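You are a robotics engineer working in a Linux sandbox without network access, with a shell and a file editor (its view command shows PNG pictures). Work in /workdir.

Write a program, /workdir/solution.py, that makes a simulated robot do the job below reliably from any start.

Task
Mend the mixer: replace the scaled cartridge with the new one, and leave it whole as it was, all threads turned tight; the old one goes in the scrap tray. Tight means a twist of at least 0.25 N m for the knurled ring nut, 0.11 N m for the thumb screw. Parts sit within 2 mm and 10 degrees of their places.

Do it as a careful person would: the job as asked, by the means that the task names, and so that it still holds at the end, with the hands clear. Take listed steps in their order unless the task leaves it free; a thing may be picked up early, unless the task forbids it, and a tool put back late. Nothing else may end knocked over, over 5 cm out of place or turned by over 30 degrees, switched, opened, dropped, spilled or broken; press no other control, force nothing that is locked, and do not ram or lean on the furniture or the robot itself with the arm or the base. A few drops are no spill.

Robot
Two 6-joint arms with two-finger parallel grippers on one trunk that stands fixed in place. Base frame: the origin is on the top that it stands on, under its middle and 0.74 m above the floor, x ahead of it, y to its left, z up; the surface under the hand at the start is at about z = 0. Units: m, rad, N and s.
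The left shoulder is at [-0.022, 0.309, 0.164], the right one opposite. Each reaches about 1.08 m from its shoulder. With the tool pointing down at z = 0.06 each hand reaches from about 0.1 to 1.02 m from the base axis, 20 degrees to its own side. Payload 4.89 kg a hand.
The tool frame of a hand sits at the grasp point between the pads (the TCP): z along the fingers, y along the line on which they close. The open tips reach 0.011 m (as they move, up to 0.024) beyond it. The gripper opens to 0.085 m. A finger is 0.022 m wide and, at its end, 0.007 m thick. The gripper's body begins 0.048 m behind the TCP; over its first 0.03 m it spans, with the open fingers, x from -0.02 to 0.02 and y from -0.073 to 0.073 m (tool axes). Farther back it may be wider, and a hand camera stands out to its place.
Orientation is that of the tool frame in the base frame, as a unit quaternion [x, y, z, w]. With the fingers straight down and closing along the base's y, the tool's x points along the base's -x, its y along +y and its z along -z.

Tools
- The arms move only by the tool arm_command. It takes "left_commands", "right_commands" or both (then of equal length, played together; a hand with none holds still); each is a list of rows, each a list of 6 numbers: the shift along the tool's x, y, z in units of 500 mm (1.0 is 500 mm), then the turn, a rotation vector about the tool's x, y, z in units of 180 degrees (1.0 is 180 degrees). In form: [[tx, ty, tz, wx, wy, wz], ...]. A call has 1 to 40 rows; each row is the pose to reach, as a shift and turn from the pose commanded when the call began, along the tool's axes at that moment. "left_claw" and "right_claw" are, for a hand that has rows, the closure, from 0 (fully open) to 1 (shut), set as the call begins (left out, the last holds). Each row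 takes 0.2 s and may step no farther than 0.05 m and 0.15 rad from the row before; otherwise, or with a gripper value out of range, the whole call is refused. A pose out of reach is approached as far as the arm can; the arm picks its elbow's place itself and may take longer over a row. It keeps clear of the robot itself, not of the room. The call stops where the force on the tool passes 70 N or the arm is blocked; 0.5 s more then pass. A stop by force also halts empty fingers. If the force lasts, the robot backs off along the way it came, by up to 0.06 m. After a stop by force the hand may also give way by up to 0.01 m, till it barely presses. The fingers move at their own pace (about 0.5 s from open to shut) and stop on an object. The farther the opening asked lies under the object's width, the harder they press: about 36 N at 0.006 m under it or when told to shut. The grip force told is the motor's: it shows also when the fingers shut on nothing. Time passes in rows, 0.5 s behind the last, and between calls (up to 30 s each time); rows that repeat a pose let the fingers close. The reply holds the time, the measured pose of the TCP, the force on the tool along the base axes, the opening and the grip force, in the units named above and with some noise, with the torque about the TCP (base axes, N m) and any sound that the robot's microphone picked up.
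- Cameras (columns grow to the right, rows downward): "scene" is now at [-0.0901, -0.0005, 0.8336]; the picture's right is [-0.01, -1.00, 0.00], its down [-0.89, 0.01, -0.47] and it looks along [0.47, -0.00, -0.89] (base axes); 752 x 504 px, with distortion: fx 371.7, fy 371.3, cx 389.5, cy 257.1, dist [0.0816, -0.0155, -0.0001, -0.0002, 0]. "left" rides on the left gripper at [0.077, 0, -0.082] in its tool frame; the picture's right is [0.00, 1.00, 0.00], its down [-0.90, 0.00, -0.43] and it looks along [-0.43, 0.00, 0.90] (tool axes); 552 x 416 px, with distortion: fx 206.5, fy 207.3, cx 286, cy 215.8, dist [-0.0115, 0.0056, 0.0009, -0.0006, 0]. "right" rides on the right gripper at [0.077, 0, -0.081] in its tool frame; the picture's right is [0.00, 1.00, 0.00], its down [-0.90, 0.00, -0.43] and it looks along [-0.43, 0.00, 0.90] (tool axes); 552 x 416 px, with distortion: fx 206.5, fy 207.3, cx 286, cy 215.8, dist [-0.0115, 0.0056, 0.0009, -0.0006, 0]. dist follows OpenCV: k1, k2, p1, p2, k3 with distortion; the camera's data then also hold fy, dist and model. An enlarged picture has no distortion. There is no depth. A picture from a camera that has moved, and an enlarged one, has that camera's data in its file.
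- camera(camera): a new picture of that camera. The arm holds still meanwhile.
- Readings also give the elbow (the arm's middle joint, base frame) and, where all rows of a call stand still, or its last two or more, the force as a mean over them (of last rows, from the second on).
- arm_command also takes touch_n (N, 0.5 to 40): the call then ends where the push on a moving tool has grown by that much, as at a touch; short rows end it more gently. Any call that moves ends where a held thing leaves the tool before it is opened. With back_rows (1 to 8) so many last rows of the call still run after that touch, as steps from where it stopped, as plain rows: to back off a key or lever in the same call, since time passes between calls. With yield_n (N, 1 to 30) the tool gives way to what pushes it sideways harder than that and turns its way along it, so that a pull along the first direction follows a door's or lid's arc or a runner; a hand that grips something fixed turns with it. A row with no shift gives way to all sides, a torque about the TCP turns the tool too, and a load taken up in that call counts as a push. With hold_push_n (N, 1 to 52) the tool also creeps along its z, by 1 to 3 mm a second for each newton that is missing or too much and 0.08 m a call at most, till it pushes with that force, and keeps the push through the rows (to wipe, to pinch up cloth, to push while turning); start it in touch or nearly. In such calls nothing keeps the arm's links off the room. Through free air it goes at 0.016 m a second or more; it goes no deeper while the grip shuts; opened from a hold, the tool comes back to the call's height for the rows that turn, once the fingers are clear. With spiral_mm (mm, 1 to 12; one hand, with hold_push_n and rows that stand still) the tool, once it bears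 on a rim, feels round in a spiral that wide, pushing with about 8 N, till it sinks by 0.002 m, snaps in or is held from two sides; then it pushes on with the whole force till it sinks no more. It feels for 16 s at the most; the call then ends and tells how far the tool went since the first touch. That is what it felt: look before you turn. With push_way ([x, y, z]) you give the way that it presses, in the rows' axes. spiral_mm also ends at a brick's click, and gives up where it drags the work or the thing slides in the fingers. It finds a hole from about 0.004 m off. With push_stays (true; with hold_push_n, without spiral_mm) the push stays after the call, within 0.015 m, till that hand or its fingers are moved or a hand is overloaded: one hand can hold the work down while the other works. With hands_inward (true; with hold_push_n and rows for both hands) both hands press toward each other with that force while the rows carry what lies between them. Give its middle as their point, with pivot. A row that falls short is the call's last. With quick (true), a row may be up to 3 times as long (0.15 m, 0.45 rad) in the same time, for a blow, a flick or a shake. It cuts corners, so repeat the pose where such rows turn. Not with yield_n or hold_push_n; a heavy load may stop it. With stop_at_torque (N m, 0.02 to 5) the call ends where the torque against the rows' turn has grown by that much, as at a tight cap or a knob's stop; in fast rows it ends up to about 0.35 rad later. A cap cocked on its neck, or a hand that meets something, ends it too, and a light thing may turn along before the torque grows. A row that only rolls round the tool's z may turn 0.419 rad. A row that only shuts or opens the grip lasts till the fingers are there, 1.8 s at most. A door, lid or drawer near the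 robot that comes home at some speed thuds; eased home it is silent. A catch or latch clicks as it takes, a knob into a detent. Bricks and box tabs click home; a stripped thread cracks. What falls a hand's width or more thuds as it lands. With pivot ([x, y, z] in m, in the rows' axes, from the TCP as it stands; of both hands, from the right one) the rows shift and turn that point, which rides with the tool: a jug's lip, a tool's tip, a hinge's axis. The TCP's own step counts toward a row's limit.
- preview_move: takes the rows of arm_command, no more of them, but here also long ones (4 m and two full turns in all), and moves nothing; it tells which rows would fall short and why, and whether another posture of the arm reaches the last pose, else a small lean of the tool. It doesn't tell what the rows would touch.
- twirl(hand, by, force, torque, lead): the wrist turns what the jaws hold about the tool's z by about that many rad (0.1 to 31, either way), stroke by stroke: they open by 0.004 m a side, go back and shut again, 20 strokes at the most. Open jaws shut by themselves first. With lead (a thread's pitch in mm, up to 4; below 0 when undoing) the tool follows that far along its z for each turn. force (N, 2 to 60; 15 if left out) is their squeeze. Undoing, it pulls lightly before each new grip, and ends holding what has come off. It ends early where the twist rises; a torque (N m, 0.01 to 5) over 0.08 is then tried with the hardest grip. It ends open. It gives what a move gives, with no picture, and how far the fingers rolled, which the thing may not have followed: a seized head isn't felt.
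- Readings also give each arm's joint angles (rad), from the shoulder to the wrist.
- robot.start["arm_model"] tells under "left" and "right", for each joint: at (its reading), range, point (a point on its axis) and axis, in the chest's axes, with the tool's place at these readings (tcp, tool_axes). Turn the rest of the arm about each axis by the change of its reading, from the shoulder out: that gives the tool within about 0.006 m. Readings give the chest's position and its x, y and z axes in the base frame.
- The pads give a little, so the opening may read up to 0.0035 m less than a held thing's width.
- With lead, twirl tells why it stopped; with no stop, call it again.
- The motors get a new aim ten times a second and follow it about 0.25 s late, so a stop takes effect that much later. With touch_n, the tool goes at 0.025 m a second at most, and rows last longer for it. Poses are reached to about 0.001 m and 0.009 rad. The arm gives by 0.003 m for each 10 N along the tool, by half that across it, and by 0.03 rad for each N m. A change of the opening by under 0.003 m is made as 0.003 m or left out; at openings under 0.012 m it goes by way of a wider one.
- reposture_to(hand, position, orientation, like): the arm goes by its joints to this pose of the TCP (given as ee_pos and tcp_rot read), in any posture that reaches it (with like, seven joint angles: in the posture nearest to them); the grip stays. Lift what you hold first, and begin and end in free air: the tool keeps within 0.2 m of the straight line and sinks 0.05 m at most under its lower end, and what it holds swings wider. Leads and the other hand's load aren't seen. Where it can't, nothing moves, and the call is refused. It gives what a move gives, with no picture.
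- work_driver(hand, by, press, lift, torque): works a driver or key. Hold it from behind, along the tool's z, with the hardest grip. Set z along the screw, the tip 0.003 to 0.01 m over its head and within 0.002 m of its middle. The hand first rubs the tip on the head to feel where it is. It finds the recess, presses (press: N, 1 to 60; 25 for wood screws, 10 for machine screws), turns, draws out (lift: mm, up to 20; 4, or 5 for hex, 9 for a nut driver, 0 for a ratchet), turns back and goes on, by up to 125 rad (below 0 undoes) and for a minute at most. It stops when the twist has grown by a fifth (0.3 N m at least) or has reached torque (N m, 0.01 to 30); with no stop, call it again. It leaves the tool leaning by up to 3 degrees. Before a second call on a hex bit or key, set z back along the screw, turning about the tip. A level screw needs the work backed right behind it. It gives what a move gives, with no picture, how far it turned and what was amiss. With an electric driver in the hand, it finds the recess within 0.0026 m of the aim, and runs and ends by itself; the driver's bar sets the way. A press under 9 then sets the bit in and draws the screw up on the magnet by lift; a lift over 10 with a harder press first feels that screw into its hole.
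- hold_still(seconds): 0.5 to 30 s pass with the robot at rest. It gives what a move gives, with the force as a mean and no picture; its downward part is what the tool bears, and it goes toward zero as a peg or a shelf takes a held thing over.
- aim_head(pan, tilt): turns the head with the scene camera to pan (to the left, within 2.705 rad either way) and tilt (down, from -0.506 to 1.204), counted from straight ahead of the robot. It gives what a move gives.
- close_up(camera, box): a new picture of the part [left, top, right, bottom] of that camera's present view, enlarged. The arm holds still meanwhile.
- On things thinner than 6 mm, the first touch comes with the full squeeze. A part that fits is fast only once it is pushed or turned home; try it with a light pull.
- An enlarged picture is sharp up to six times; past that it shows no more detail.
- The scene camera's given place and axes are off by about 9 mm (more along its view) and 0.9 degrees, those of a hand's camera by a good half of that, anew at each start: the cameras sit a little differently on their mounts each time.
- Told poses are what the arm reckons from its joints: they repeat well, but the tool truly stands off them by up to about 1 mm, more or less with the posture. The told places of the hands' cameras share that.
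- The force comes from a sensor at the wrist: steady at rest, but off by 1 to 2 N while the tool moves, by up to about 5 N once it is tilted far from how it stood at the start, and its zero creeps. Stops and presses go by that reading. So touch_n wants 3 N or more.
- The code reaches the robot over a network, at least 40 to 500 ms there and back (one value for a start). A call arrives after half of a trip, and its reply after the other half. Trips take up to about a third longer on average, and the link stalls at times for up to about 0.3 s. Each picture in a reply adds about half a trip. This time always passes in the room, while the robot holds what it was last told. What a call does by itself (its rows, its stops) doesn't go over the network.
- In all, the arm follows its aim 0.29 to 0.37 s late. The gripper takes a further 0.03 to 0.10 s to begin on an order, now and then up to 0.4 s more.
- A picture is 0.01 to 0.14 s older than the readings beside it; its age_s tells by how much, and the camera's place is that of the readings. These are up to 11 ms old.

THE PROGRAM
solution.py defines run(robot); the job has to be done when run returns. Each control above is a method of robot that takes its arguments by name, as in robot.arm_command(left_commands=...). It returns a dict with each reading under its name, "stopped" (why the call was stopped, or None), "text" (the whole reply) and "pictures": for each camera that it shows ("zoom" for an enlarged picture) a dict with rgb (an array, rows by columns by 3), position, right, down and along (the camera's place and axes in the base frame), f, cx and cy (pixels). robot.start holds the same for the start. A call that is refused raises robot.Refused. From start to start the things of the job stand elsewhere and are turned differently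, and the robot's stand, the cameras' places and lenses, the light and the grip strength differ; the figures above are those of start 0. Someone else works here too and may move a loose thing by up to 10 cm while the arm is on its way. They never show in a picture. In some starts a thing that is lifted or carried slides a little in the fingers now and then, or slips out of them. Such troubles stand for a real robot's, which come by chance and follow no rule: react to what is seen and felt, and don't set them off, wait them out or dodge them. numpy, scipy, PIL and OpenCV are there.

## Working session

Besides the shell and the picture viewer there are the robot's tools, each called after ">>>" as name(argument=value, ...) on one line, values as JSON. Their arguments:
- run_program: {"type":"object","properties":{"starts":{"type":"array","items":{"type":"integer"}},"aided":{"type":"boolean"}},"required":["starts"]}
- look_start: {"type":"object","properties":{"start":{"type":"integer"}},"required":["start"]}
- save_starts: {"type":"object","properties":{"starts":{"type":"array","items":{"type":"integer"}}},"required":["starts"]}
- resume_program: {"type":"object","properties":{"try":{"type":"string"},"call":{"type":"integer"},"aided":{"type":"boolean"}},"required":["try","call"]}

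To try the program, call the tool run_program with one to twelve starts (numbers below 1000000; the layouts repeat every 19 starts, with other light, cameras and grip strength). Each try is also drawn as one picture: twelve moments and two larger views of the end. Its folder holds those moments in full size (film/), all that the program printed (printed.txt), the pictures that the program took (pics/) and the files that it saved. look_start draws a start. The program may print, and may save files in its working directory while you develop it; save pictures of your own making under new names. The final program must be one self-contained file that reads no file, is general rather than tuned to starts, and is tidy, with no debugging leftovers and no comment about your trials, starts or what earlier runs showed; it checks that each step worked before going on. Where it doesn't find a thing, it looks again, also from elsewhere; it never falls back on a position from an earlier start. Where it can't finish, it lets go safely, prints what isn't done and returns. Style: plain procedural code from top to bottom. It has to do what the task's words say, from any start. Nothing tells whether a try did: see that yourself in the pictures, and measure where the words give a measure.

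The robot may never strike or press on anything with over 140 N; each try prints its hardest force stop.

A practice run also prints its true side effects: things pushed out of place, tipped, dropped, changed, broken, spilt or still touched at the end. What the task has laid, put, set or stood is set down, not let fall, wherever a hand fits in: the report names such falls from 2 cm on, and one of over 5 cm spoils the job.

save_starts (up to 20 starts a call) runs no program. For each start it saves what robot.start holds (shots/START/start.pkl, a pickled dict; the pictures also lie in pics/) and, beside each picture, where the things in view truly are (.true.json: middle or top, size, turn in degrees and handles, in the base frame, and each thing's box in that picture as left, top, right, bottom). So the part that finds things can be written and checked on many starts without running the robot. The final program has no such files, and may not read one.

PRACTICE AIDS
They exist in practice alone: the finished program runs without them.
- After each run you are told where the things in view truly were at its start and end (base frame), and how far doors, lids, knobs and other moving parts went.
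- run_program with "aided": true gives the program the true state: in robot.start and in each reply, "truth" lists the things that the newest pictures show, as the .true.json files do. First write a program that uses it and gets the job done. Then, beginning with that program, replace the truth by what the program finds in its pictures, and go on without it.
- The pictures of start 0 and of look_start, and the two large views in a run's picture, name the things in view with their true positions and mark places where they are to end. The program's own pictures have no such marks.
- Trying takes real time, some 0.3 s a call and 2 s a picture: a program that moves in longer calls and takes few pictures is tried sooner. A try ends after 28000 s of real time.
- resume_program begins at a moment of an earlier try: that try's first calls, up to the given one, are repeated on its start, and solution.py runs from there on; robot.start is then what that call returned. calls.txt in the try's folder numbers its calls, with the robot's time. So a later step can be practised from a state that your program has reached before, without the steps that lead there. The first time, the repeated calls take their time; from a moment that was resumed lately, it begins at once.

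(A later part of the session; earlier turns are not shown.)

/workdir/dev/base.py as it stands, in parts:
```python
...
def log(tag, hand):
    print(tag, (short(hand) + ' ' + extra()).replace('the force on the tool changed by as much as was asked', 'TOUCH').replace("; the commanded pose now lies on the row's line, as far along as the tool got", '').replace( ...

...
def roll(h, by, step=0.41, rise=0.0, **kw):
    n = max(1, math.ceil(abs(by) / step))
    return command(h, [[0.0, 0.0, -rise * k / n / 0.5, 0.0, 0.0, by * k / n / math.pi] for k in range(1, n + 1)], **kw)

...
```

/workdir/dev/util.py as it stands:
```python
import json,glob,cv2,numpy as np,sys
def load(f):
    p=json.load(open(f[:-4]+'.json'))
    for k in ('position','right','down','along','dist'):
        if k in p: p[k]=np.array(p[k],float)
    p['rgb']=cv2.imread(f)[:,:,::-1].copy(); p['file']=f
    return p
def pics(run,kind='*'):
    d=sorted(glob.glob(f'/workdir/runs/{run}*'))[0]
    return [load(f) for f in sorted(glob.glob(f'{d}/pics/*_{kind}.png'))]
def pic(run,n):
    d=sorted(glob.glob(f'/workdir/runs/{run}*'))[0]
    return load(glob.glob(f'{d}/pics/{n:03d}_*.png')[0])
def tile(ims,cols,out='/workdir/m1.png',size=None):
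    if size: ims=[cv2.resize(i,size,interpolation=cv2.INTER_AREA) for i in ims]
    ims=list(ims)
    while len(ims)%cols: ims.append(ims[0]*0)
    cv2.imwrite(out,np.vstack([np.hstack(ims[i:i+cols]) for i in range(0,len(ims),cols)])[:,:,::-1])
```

View /workdir/m1.png

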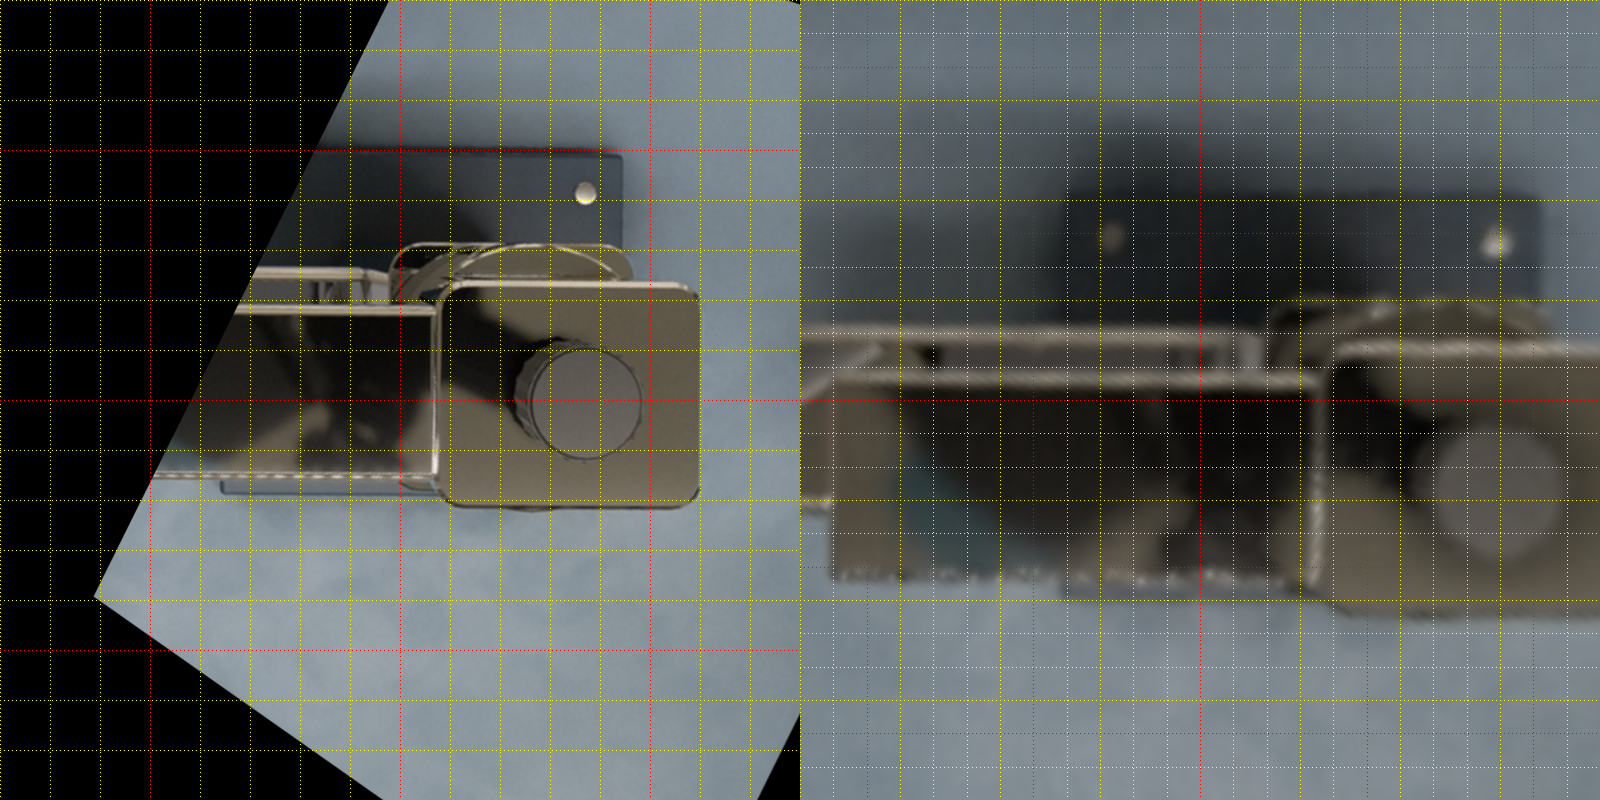

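```bash
mkdir -p /workdir/src; cd /workdir; cat > src/a_vision.py <<'E'
import math

import cv2
import numpy as np
from scipy.ndimage import map_coordinates
from scipy.optimize import least_squares
from scipy.spatial.transform import Rotation

UP = np.array([0.0, 0.0, 1.0])


# ---------------------------------------------------------------- frames

def frame(x=0.0, y=0.0, z=0.0, yaw=0.0, pitch=0.0, roll=0.0):
    T = np.eye(4)
    T[:3, :3] = Rotation.from_euler('ZYX', [yaw, pitch, roll]).as_matrix()
    T[:3, 3] = x, y, z
    return T


def carry(T, points):
    return np.asarray(points, float) @ T[:3, :3].T + T[:3, 3]


def near(angle, to, period=2 * math.pi):
    """The equivalent of an angle that lies nearest to another."""
    return angle + period * round((to - angle) / period)


# ---------------------------------------------------------------- outlines
# An outline has one row for each edge point: place, tangent, and the normals of the two faces that meet there.

def circle(radius, z, face=1.0, count=48):
    a = (np.arange(count) + 0.5) * 2 * math.pi / count
    out = np.c_[np.cos(a), np.sin(a), 0 * a]
    return np.c_[radius * out + z * UP, np.cross(UP, out), out, np.tile(face * UP, (count, 1))]


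def lines(corners, z, gap, face=1.0, closed=True, trim=0.0):
    corners = np.c_[corners, np.full(len(corners), z)]
    rows = []
    for a, b in list(zip(corners, np.roll(corners, -1, 0)))[:len(corners) - (not closed)]:
        length = np.linalg.norm(b - a)
        along = (b - a) / length
        count = max(2, round((length - 2 * trim) / gap))
        for s in trim + (np.arange(count) + 0.5) / count * (length - 2 * trim):
            rows.append(np.r_[a + s * along, along, np.cross(along, UP), face * UP])
    return np.array(rows)


def oblong(half_x, half_y, z, gap, face=1.0, trim=0.0):
    return lines([(half_x, -half_y), (half_x, half_y), (-half_x, half_y), (-half_x, -half_y)], z, gap, face, trim=trim)


def moved(T, outline):
    out = (outline.reshape(-1, 4, 3) @ T[:3, :3].T).reshape(-1, 12)
    out[:, :3] += T[:3, 3]
    return out


def facing(pic, outline):
    """Which edge points border a face that is turned to the camera."""
    view = pic['position'] - outline[:, :3]
    return np.maximum((view * outline[:, 6:9]).sum(1), (view * outline[:, 9:12]).sum(1)) > 0


# ---------------------------------------------------------------- pictures

def camera_frame(pic):
    T = np.eye(4)
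    T[:3] = np.c_[pic['right'], pic['down'], pic['along'], pic['position']]
    return T


def corrected(pic, fix):
    """The picture with its camera shifted and turned by fix, given along the camera's own axes."""
    T = camera_frame(pic)
    axes = T[:3, :3] @ Rotation.from_rotvec(fix[3:]).as_matrix()
    return dict(pic, position=T[:3, 3] + T[:3, :3] @ fix[:3], right=axes[:, 0], down=axes[:, 1], along=axes[:, 2])


def project(pic, points):
    d = np.asarray(points, float) - pic['position']
    depth = np.maximum(d @ pic['along'], 1e-3)
    x, y = d @ pic['right'] / depth, d @ pic['down'] / depth
    if 'dist' in pic:
        k1, k2, p1, p2, k3 = pic['dist']
        r2 = np.minimum(x * x + y * y, 4.0)
        gain = 1 + r2 * (k1 + r2 * (k2 + r2 * k3))
        x, y = x * gain + 2 * p1 * x * y + p2 * (r2 + 2 * x * x), y * gain + p1 * (r2 + 2 * y * y) + 2 * p2 * x * y
    return np.stack([pic['cx'] + pic['f'] * x, pic['cy'] + pic.get('fy', pic['f']) * y], -1)


def on_level(pic, pixels, z):
    """Where the rays through these pixels meet the level z."""
    lens = np.array([[pic['f'], 0, pic['cx']], [0, pic.get('fy', pic['f']), pic['cy']], [0, 0, 1]])
    flat = cv2.undistortPoints(np.asarray(pixels, float).reshape(-1, 1, 2), lens, np.asarray(pic.get('dist', np.zeros(5)), float))[:, 0]
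    rays = flat[:, :1] * pic['right'] + flat[:, 1:] * pic['down'] + pic['along']
    return pic['position'] + rays * (z - pic['position'][2]) / np.minimum(rays[:, 2:], -1e-3)


def pixel_size(pic, points):
    return np.maximum((np.asarray(points) - pic['position']) @ pic['along'], 1e-3) / pic['f']


def tones(pic, blur):
    """The picture's logarithm, so that edges count alike in light and in shade."""
    return cv2.GaussianBlur(np.log(pic['rgb'].astype(np.float32) + 25), (0, 0), blur)


def normals(pic, outline):
    pixels = project(pic, outline[..., :3])
    along = project(pic, outline[..., :3] + 1e-4 * outline[..., 3:6]) - pixels
    along /= np.linalg.norm(along, axis=-1, keepdims=True) + 1e-12
    return pixels, np.stack([along[..., 1], -along[..., 0]], -1)


def inside(pic, pixels, margin=2):
    rows, columns = pic['rgb'].shape[:2]
    return (pixels[..., 0] > margin) & (pixels[..., 0] < columns - 1 - margin) & (pixels[..., 1] > margin) & (pixels[..., 1] < rows - 1 - margin)


def pick_pixels(image, pixels):
    u = np.clip(np.rint(pixels[..., 0]), 0, image.shape[1] - 1).astype(int)
    v = np.clip(np.rint(pixels[..., 1]), 0, image.shape[0] - 1).astype(int)
    return image[v, u]


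def edge_field(pic, spread):
    """Edge directions as doubled angles, of length near 1 on a clear edge, spread over so many pixels."""
    image = tones(pic, max(0.7, 0.3 * spread))
    slope = cv2.Sobel(image, cv2.CV_32F, 1, 0) / 8 + 1j * cv2.Sobel(image, cv2.CV_32F, 0, 1) / 8
    power, doubled = (abs(slope) ** 2).sum(2), (slope ** 2).sum(2)
    doubled /= power + (0.045 / max(1.0, 0.4 * spread)) ** 2
    return cv2.GaussianBlur(doubled.real, (0, 0), 0.5 * spread) + 1j * cv2.GaussianBlur(doubled.imag, (0, 0), 0.5 * spread)


def sweep(pic, outline, poses, places, step, count=1, apart=0.02):
    """The best matches (score, frame) of an outline in any of these poses, shifted to any of these places."""
    places = np.c_[places, np.zeros(len(places))]
    field = edge_field(pic, max(1.0, step / np.median(pixel_size(pic, places + poses[0][:3, 3]))))
    scores = np.zeros((len(poses), len(places)))
    for i, T in enumerate(poses):
        edges = moved(T, outline)
        for first in range(0, len(places), 2000):
            rows = np.repeat(edges[None], len(places[first:first + 2000]), 0)
            rows[..., :3] += places[first:first + 2000, None]
            view = pic['position'] - rows[..., :3]
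            shown = np.maximum((view * rows[..., 6:9]).sum(-1), (view * rows[..., 9:12]).sum(-1)) > 0
            pixels, across = normals(pic, rows)
            match = (pick_pixels(field, pixels) * (across[..., 0] - 1j * across[..., 1]) ** 2).real
            scores[i, first:first + 2000] = (match * shown * inside(pic, pixels)).sum(1) / np.maximum(shown.sum(1), 1)
    best = []
    for _ in range(count):
        i, j = np.unravel_index(np.argmax(scores), scores.shape)
        best.append((scores[i, j], frame(*places[j]) @ poses[i]))
        scores[:, np.linalg.norm(places - places[j], axis=1) < apart] = -1
    return best


def grid(middle, half, step):
    side = np.arange(-round(half / step), round(half / step) + 1) * step
    return np.stack(np.meshgrid(side, side), -1).reshape(-1, 2) + np.asarray(middle)[:2]


def edges_near(pic, image, outline, reach):
    """For each edge point, the likeliest edge within reach across it: its pixel, the way across and its clearness."""
    pixels, across = normals(pic, outline)
    span = np.maximum(reach / pixel_size(pic, outline[:, :3]), 1.5)
    steps = np.linspace(-1.25, 1.25, 41)
    along = np.c_[-across[:, 1], across[:, 0]] * np.clip(0.0005 / pixel_size(pic, outline[:, :3]), 0.7, 3)[:, None]
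    probes = pixels[:, None] + steps[None, :, None] * span[:, None, None] * across[:, None]
    profile = sum(np.stack([map_coordinates(image[..., c], (probes + k * along[:, None])[..., ::-1].transpose(2, 0, 1), order=1, mode='nearest')
                            for c in range(3)], -1) for k in (-1, 0, 1)) / 3
    slope = np.linalg.norm(np.gradient(profile, axis=1), axis=-1) / (span[:, None] * (steps[1] - steps[0]))
    peak = (slope[:, 1:-1] >= slope[:, :-2]) & (slope[:, 1:-1] > slope[:, 2:])
    clear = slope ** 2 / (slope ** 2 + 0.04 ** 2)
    at = np.argmax(peak * (np.sqrt(slope) * clear * np.exp(-0.5 * (steps / 0.7) ** 2))[:, 1:-1], 1) + 1
    k = np.arange(len(at))
    a, b, c = slope[k, at - 1], slope[k, at], slope[k, at + 1]
    offset = (steps[at] + (steps[1] - steps[0]) * np.clip(0.5 * (a - c) / np.minimum(a - 2 * b + c, -1e-9), -0.5, 0.5)) * span
    return pixels + offset[:, None] * across, across, clear[k, at] * peak[k, at - 1] * inside(pic, pixels)


def fit(views, guess, leeway, reaches=(0.003, 0.002, 0.001, 0.0007)):
    """Fits the numbers q so that the outlines of views(q), a list of (picture, outline), lie on edges.

    Returns q and, for each view, the share of its outline that was found.
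    """
    guess, leeway = np.asarray(guess, float), np.asarray(leeway, float)
    images = [tones(pic, 1.0) for pic, _ in views(guess)]
    free = np.zeros(len(guess))

    def gaps(free, found):
        return [((project(pic, edges[shown, :3]) - pixels) * across).sum(1) * pixel_size(pic, edges[shown, :3])
                for (pic, edges), (shown, pixels, across, _) in zip(views(guess + free * leeway), found)]

    for reach in reaches:
        found = []
        for (pic, edges), image in zip(views(guess + free * leeway), images):
            shown = facing(pic, edges)
            found.append((shown, *edges_near(pic, image, edges[shown], reach)))
        for _ in range(3):
            weights = [clear / (1 + (gap / (0.4 * reach)) ** 2) for gap, (_, _, _, clear) in zip(gaps(free, found), found)]
            weight = np.sqrt(np.concatenate(weights)) / 0.0008
            free = least_squares(lambda f: np.r_[np.concatenate(gaps(f, found)) * weight, f], free, method='lm', max_nfev=40 * len(free)).x
    shares = []
    for gap, (pic, edges), (_, _, _, clear) in zip(gaps(free, found), views(guess + free * leeway), found):
        tolerance = max(0.0005, 0.7 * np.median(pixel_size(pic, edges[:, :3])))
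        shares.append(float(np.mean(clear * (abs(gap) < tolerance))) if len(gap) else 0.0)
    return guess + free * leeway, shares
E
cat >> dev/util.py <<'E'
sys.path.insert(0,'/workdir/src')
def draw(p,outline,scale=1,col=(0,255,0),im=None):
    from a_vision import project,facing
    if im is None: im=cv2.resize(p['rgb'],None,fx=scale,fy=scale,interpolation=cv2.INTER_CUBIC)
    for u,v in project(p,outline[facing(p,outline),:3]):
        if abs(u)<5000 and abs(v)<5000: cv2.circle(im,(int(round(((u+.5)*scale-.5)*16)),int(round(((v+.5)*scale-.5)*16))),16,col,-1,cv2.LINE_AA,4)
    return im
E
cat > t2.py <<'E'
import sys,time; sys.path.insert(0,'dev')
from util import *; from a_vision import *
np.set_printoptions(precision=4,suppress=True,linewidth=160)
def model(g):
    return np.vstack([circle(g[0],0.211,count=32),oblong(g[1],g[2],0.2,0.004,trim=0.006)[:], oblong(g[3],g[4],g[5],0.008,trim=0.004),
       lines([(0.028,-g[6]),(g[7],-g[6]),(g[7],g[6]),(0.028,g[6])],g[8],0.006,closed=False,trim=0.002)]+[moved(frame(a*g[9],b*g[10]),circle(0.0035,g[11],count=8)) for a in (-1,1) for b in (-1,1)])
g0=np.array([0.0104,0.026,0.022,0.07,0.06,0.01,0.017,0.1055,0.199,0.057,0.047,0.011])
def model_fixed(g):
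    # same point count for all g
    m0=model(g0); return m0+sum((model(g0+1e-6*np.eye(12)[i])-m0)/1e-6*(g[i]-g0[i]) for i in range(12)) if False else m0+np.tensordot(g-g0,J,1)
J=np.array([(model(g0+1e-6*np.eye(12)[i])-model(g0))/1e-6 for i in range(12)])
for s,M in ((0,(0.2447,-0.1302)),(2,(0.1451,-0.03)),(7,(0.2951,0.02))):
    z=pics(f'023_start{s}','zoom')[1:]
    T=frame(*M,0,math.pi/2)
    t=time.time()
    q,sh=fit(lambda q:[(corrected(p,q[:6]),moved(frame(q[6],q[7],0,q[8]),model(g0))) for p in z],[0]*6+[*M,math.pi/2],[0.005]*3+[0.01]*3+[0.01,0.01,0.05],(0.008,0.005,0.003,0.002,0.001))
    print(q,np.array(sh),time.time()-t)
    q,sh=fit(lambda q:[(corrected(p,q[:6]),moved(frame(q[6],q[7],0,q[8]),model_fixed(q[9:]))) for p in z],np.r_[q,g0],[0.005]*3+[0.01]*3+[0.01,0.01,0.05]+[0.003]*12,(0.003,0.002,0.001,0.0007))
    print(q[:9],q[9:],np.array(sh))
    if s==0: tile([draw(corrected(p,q[:6]),moved(frame(q[6],q[7],0,q[8]),model_fixed(q[9:]))) for p in z[2:]],3)
E
python3 t2.py
```

```text
Traceback (most recent call last):
  File "/workdir/t2.py", line 11, in <module>
    J=np.array([(model(g0+1e-6*np.eye(12)[i])-model(g0))/1e-6 for i in range(12)])
                 ~~~~~~~~~~~~~~~~~~~~~~~~~~~~^~~~~~~~~~
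ValueError: operands could not be broadcast together with shapes (191,12) (189,12) 
```

View /workdir/m1.png

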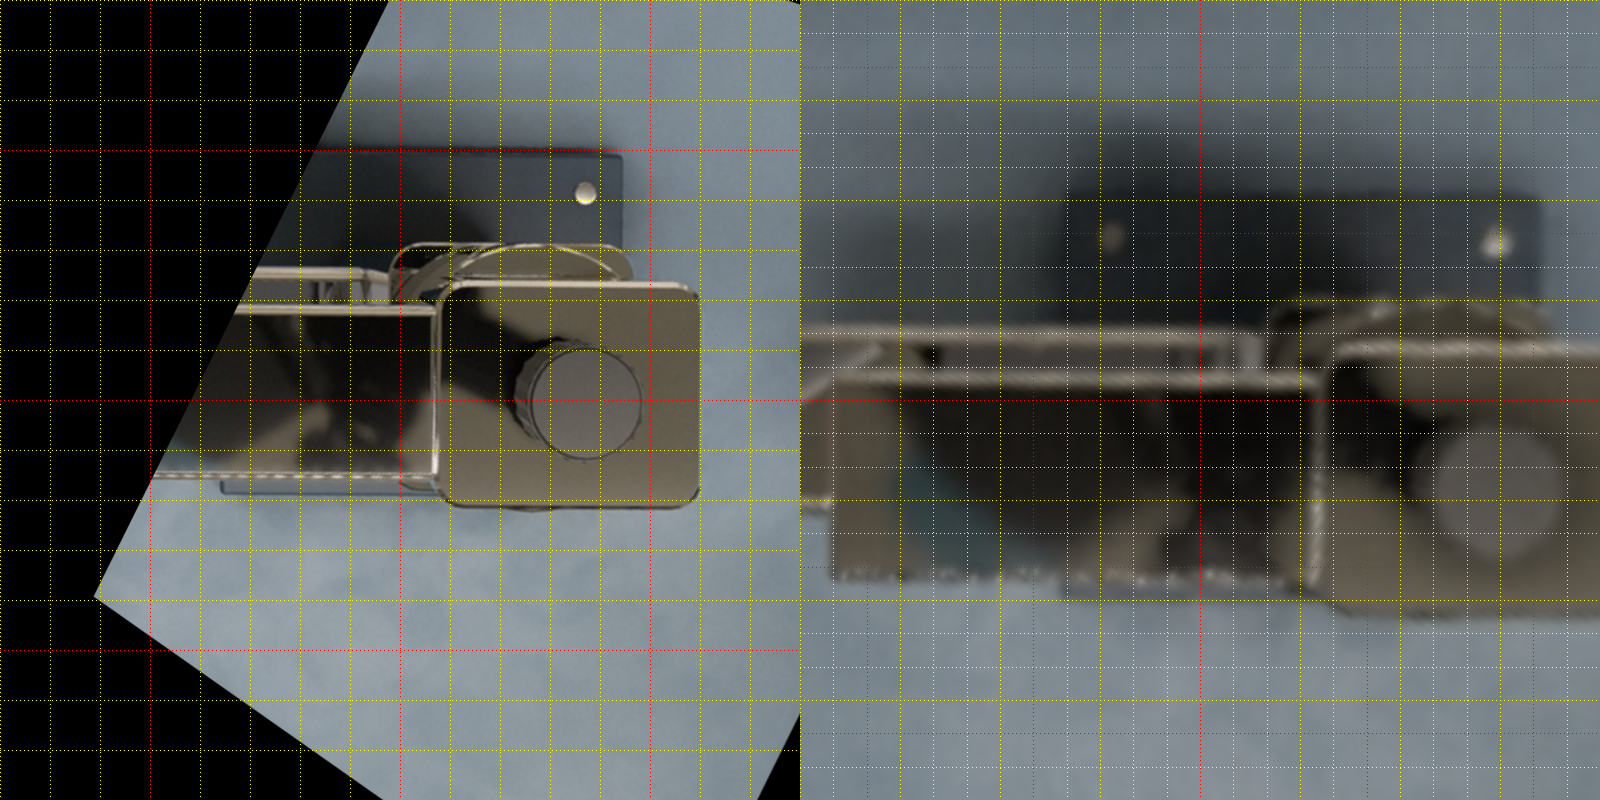

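```bash
cd /workdir && ls && cat dev/base.py && cat dev/mk.sh && cat dev/util.py
```

```text
__pycache__
dev
m1.png
m2.png
pics
runs
shots
solution.py
src
start0
t1.py
t2.py
import math
import numpy as np
import cv2
from scipy.spatial.transform import Rotation as Rot

S = {}

def note(reply):
    S['r'] = reply
    return reply

def pose(hand):
    r = S['r']
    return np.array(r[hand + '_ee_pos'], float), Rot.from_quat(r[hand + '_tcp_rot']).as_matrix()

def down(yaw, lean=0.0):
    return Rot.from_euler('z', yaw).as_matrix() @ np.diag([-1.0, 1.0, -1.0]) @ Rot.from_euler('y', lean).as_matrix()

def yaw_of(R):
    return math.atan2(-R[0, 1], R[1, 1])

def rows_to(hand, p, R=None, step=0.04, turn=0.14, rest=0):
    p0, R0 = pose(hand)
    R = R0 if R is None else R
    d = R0.T @ (np.asarray(p, float) - p0)
    w = Rot.from_matrix(R0.T @ R).as_rotvec()
    n = max(1, math.ceil(np.linalg.norm(d) / step), math.ceil(np.linalg.norm(w) / turn))
    rows = [list(np.r_[d * k / n / 0.5, w * k / n / math.pi]) for k in range(1, n + 1)]
    return [[float(v) for v in r] for r in rows + rows[-1:] * rest]

def short(hand):
    r = S['r']; p, R = pose(hand)
    return f"t={r['time']} p={np.round(p,4).tolist()} yaw={math.degrees(yaw_of(R)):.1f} F={r[hand+'_force']} T={r[hand+'_wrist_torque']} w={r[hand+'_width']} g={r[hand+'_grip_force']} stop={(r['stopped'] or '')}"

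STD = ('time', 'left_', 'right_', 'chest', 'head pan', 'right joints', 'left joints')
def extra():
    return ' | '.join(l for l in S['r']['text'].split('\n') if not l.startswith(STD) and l != S['r']['stopped'])

def log(tag, hand):
    print(tag, (short(hand) + ' ' + extra()).replace('the force on the tool changed by as much as was asked', 'TOUCH').replace("; the commanded pose now lies on the row's line, as far along as the tool got", '').replace('stopped in ', ''))

def command(hand, rows, claw=None, **kw):
    if claw is not None:
        kw[hand + '_claw'] = float(claw)
    kw[hand + '_commands'] = rows
    return note(S['robot'].arm_command(**kw))

def move(hand, p, R=None, step=0.04, turn=0.14, rest=0, claw=None, **kw):
    rows = rows_to(hand, p, R, step, turn, rest)
    while len(rows) > 40:
        command(hand, rows[:30], claw, **kw)
        rows = rows_to(hand, p, R, step, turn, rest)
    return command(hand, rows, claw, **kw)

def claw_for(w):
    return min(1.0, max(0.0, 1 - w / 0.085))

def grip(hand, w, n=2):
    return command(hand, [[0.0] * 6] * n, claw_for(w))

def shot(cam):
    return S['robot'].camera(camera=cam)['pictures'][cam]

def zoom(cam, box):
    r = S['robot'].close_up(camera=cam, box=[int(round(v)) for v in box])
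    return r['pictures']['zoom']

def project(pic, P):
    d = np.asarray(P, float) - pic['position']
    x, y, z = d @ pic['right'], d @ pic['down'], d @ pic['along']
    x, y = x / z, y / z
    if 'dist' in pic:
        k1, k2, p1, p2, k3 = pic['dist']
        r2 = x * x + y * y
        g = 1 + k1 * r2 + k2 * r2 ** 2 + k3 * r2 ** 3
        x, y = x * g + 2 * p1 * x * y + p2 * (r2 + 2 * x * x), y * g + p1 * (r2 + 2 * y * y) + 2 * p2 * x * y
    return np.stack([pic['cx'] + pic['f'] * x, pic['cy'] + pic.get('fy', pic['f']) * y], -1)

def cam_now(cam):
    c = dict(S['cam0'][cam]); p, R = pose(cam)
    c['position'] = p + R @ c['position']
    for k in ('right', 'down', 'along'): c[k] = R @ c[k]
    return c

def zoom_on(cam, P, half):
    c = cam_now(cam)
    u, v = project(c, P)
    h = max(35, c['f'] * half / ((np.asarray(P) - c['position']) @ c['along']))
    h = min(h, 207)
    w = h * 552 / 416
    u = min(max(u, w), 552 - w); v = min(max(v, h), 416 - h)
    return zoom(cam, [u - w, v - h, u + w, v + h])

def begin(robot):
    S['robot'] = robot; note(robot.start)
    S['cam0'] = {}
    for h in ('left', 'right'):
        c = dict(S['r']['pictures'][h] if h in S['r']['pictures'] else shot(h)); p, R = pose(h)
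        c['position'] = R.T @ (c['position'] - p)
        for k in ('right', 'down', 'along'): c[k] = R.T @ c[k]
        S['cam0'][h] = c

def twirl(h,**kw):
    note(S['robot'].twirl(hand=h,**kw)); log('twirl',h)

SIDE = {'left': 1.0, 'right': -1.0}
def heading(hand, p):
    d = np.asarray(p[:2]) - [0.06, 0.42 * SIDE[hand]]
    return math.atan2(d[1], d[0]) + SIDE[hand] * math.asin(min(1.0, 0.1345 / np.linalg.norm(d)))

def near(angle, to, period=2 * math.pi):
    return angle + period * round((to - angle) / period)

def yaw_now(hand):
    j = S['r'][hand + '_joint angles']
    return near(yaw_of(pose(hand)[1]), SIDE[hand] * (j[6] - j[0]))

def go(hand, p, yaw=None, step=0.04, turn=0.14, rest=0, claw=None, lean=0.0, **kw):
    p = np.asarray(p, float)
    yaw = yaw_now(hand) if yaw is None else near(yaw, heading(hand, p))
    p0, y0 = pose(hand)[0], yaw_now(hand)
    parts = max(1, math.ceil(abs(yaw - y0) / 2.8))
    if np.linalg.norm(p - p0) < 0.004 and abs(yaw - y0) > 0.3 and not lean: turn = 0.14
    for k in range(1, parts + 1):
        r = move(hand, p0 + (p - p0) * k / parts, down(y0 + (yaw - y0) * k / parts, lean), step, turn, rest if k == parts else 0, claw, **kw)
    return r

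def truth(*names):
    r = S['robot'].camera(camera='scene')
    for t in r.get('truth', []):
        if any(n in t['name'] for n in names): print('   TRUE', t['name'], t.get('centre'), t['size'], t['yaw'], t.get('tilt'), t.get('foot_top_z'))
def truthc(cam, *names):
    r = S['robot'].camera(camera=cam)
    for t in r.get('truth', []):
        if any(n in t['name'] for n in names): print('   TRUE', t['name'], t.get('centre'), t['size'], t['yaw'], t.get('tilt'), t.get('foot_top_z'))

def roll(h, by, step=0.41, rise=0.0, **kw):
    n = max(1, math.ceil(abs(by) / step))
    return command(h, [[0.0, 0.0, -rise * k / n / 0.5, 0.0, 0.0, by * k / n / math.pi] for k in range(1, n + 1)], **kw)

def polar(hand, psi, reach):
    c, s = math.cos(psi), math.sin(psi)
    k = -SIDE[hand] * 0.1345
    return np.array([0.06 + reach * c - k * s, 0.42 * SIDE[hand] + reach * s + k * c])

def swing(hand, psi, reach, z):
    p0, R0 = pose(hand); y0 = yaw_now(hand)
    psi0 = -SIDE[hand] * S['r'][hand + '_joint angles'][0]
    r0 = math.sqrt(max(0.0, np.sum((p0[:2] - [0.06, 0.42 * SIDE[hand]]) ** 2) - 0.1345 ** 2))
    n = max(2, math.ceil(abs(psi - y0) / 0.13), math.ceil(math.hypot((psi - psi0) * (max(r0, reach) + 0.1), reach - r0, z - p0[2]) / 0.04))
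    pts = [(np.r_[polar(hand, psi0 + (psi - psi0) * k / n, r0 + (reach - r0) * k / n), p0[2] + (z - p0[2]) * k / n], y0 + (psi - y0) * k / n) for k in range(1, n + 1)]
    for i in range(0, n, 20):
        p0, R0 = pose(hand)
        command(hand, [[float(v) for v in np.r_[R0.T @ (p - p0) / 0.5, Rot.from_matrix(R0.T @ down(y)).as_rotvec() / math.pi]] for p, y in pts[i:i + 20]])
#!/bin/bash
cd /workdir; cat dev/base.py "$@" > solution.py; python3 -m py_compile solution.py
import json,glob,cv2,numpy as np,sys
def load(f):
    p=json.load(open(f[:-4]+'.json'))
    for k in ('position','right','down','along','dist'):
        if k in p: p[k]=np.array(p[k],float)
    p['rgb']=cv2.imread(f)[:,:,::-1].copy(); p['file']=f
    return p
def pics(run,kind='*'):
    d=sorted(glob.glob(f'/workdir/runs/{run}*'))[0]
    return [load(f) for f in sorted(glob.glob(f'{d}/pics/*_{kind}.png'))]
def pic(run,n):
    d=sorted(glob.glob(f'/workdir/runs/{run}*'))[0]
    return load(glob.glob(f'{d}/pics/{n:03d}_*.png')[0])
def tile(ims,cols,out='/workdir/m1.png',size=None):
    if size: ims=[cv2.resize(i,size,interpolation=cv2.INTER_AREA) for i in ims]
    ims=list(ims)
    while len(ims)%cols: ims.append(ims[0]*0)
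    cv2.imwrite(out,np.vstack([np.hstack(ims[i:i+cols]) for i in range(0,len(ims),cols)])[:,:,::-1])
sys.path.insert(0,'/workdir/src')
def draw(p,outline,scale=1,col=(0,255,0),im=None):
    from a_vision import project,facing
    if im is None: im=cv2.resize(p['rgb'],None,fx=scale,fy=scale,interpolation=cv2.INTER_CUBIC)
    for u,v in project(p,outline[facing(p,outline),:3]):
        if abs(u)<5000 and abs(v)<5000: cv2.circle(im,(int(round(((u+.5)*scale-.5)*16)),int(round(((v+.5)*scale-.5)*16))),16,col,-1,cv2.LINE_AA,4)
    return im
```

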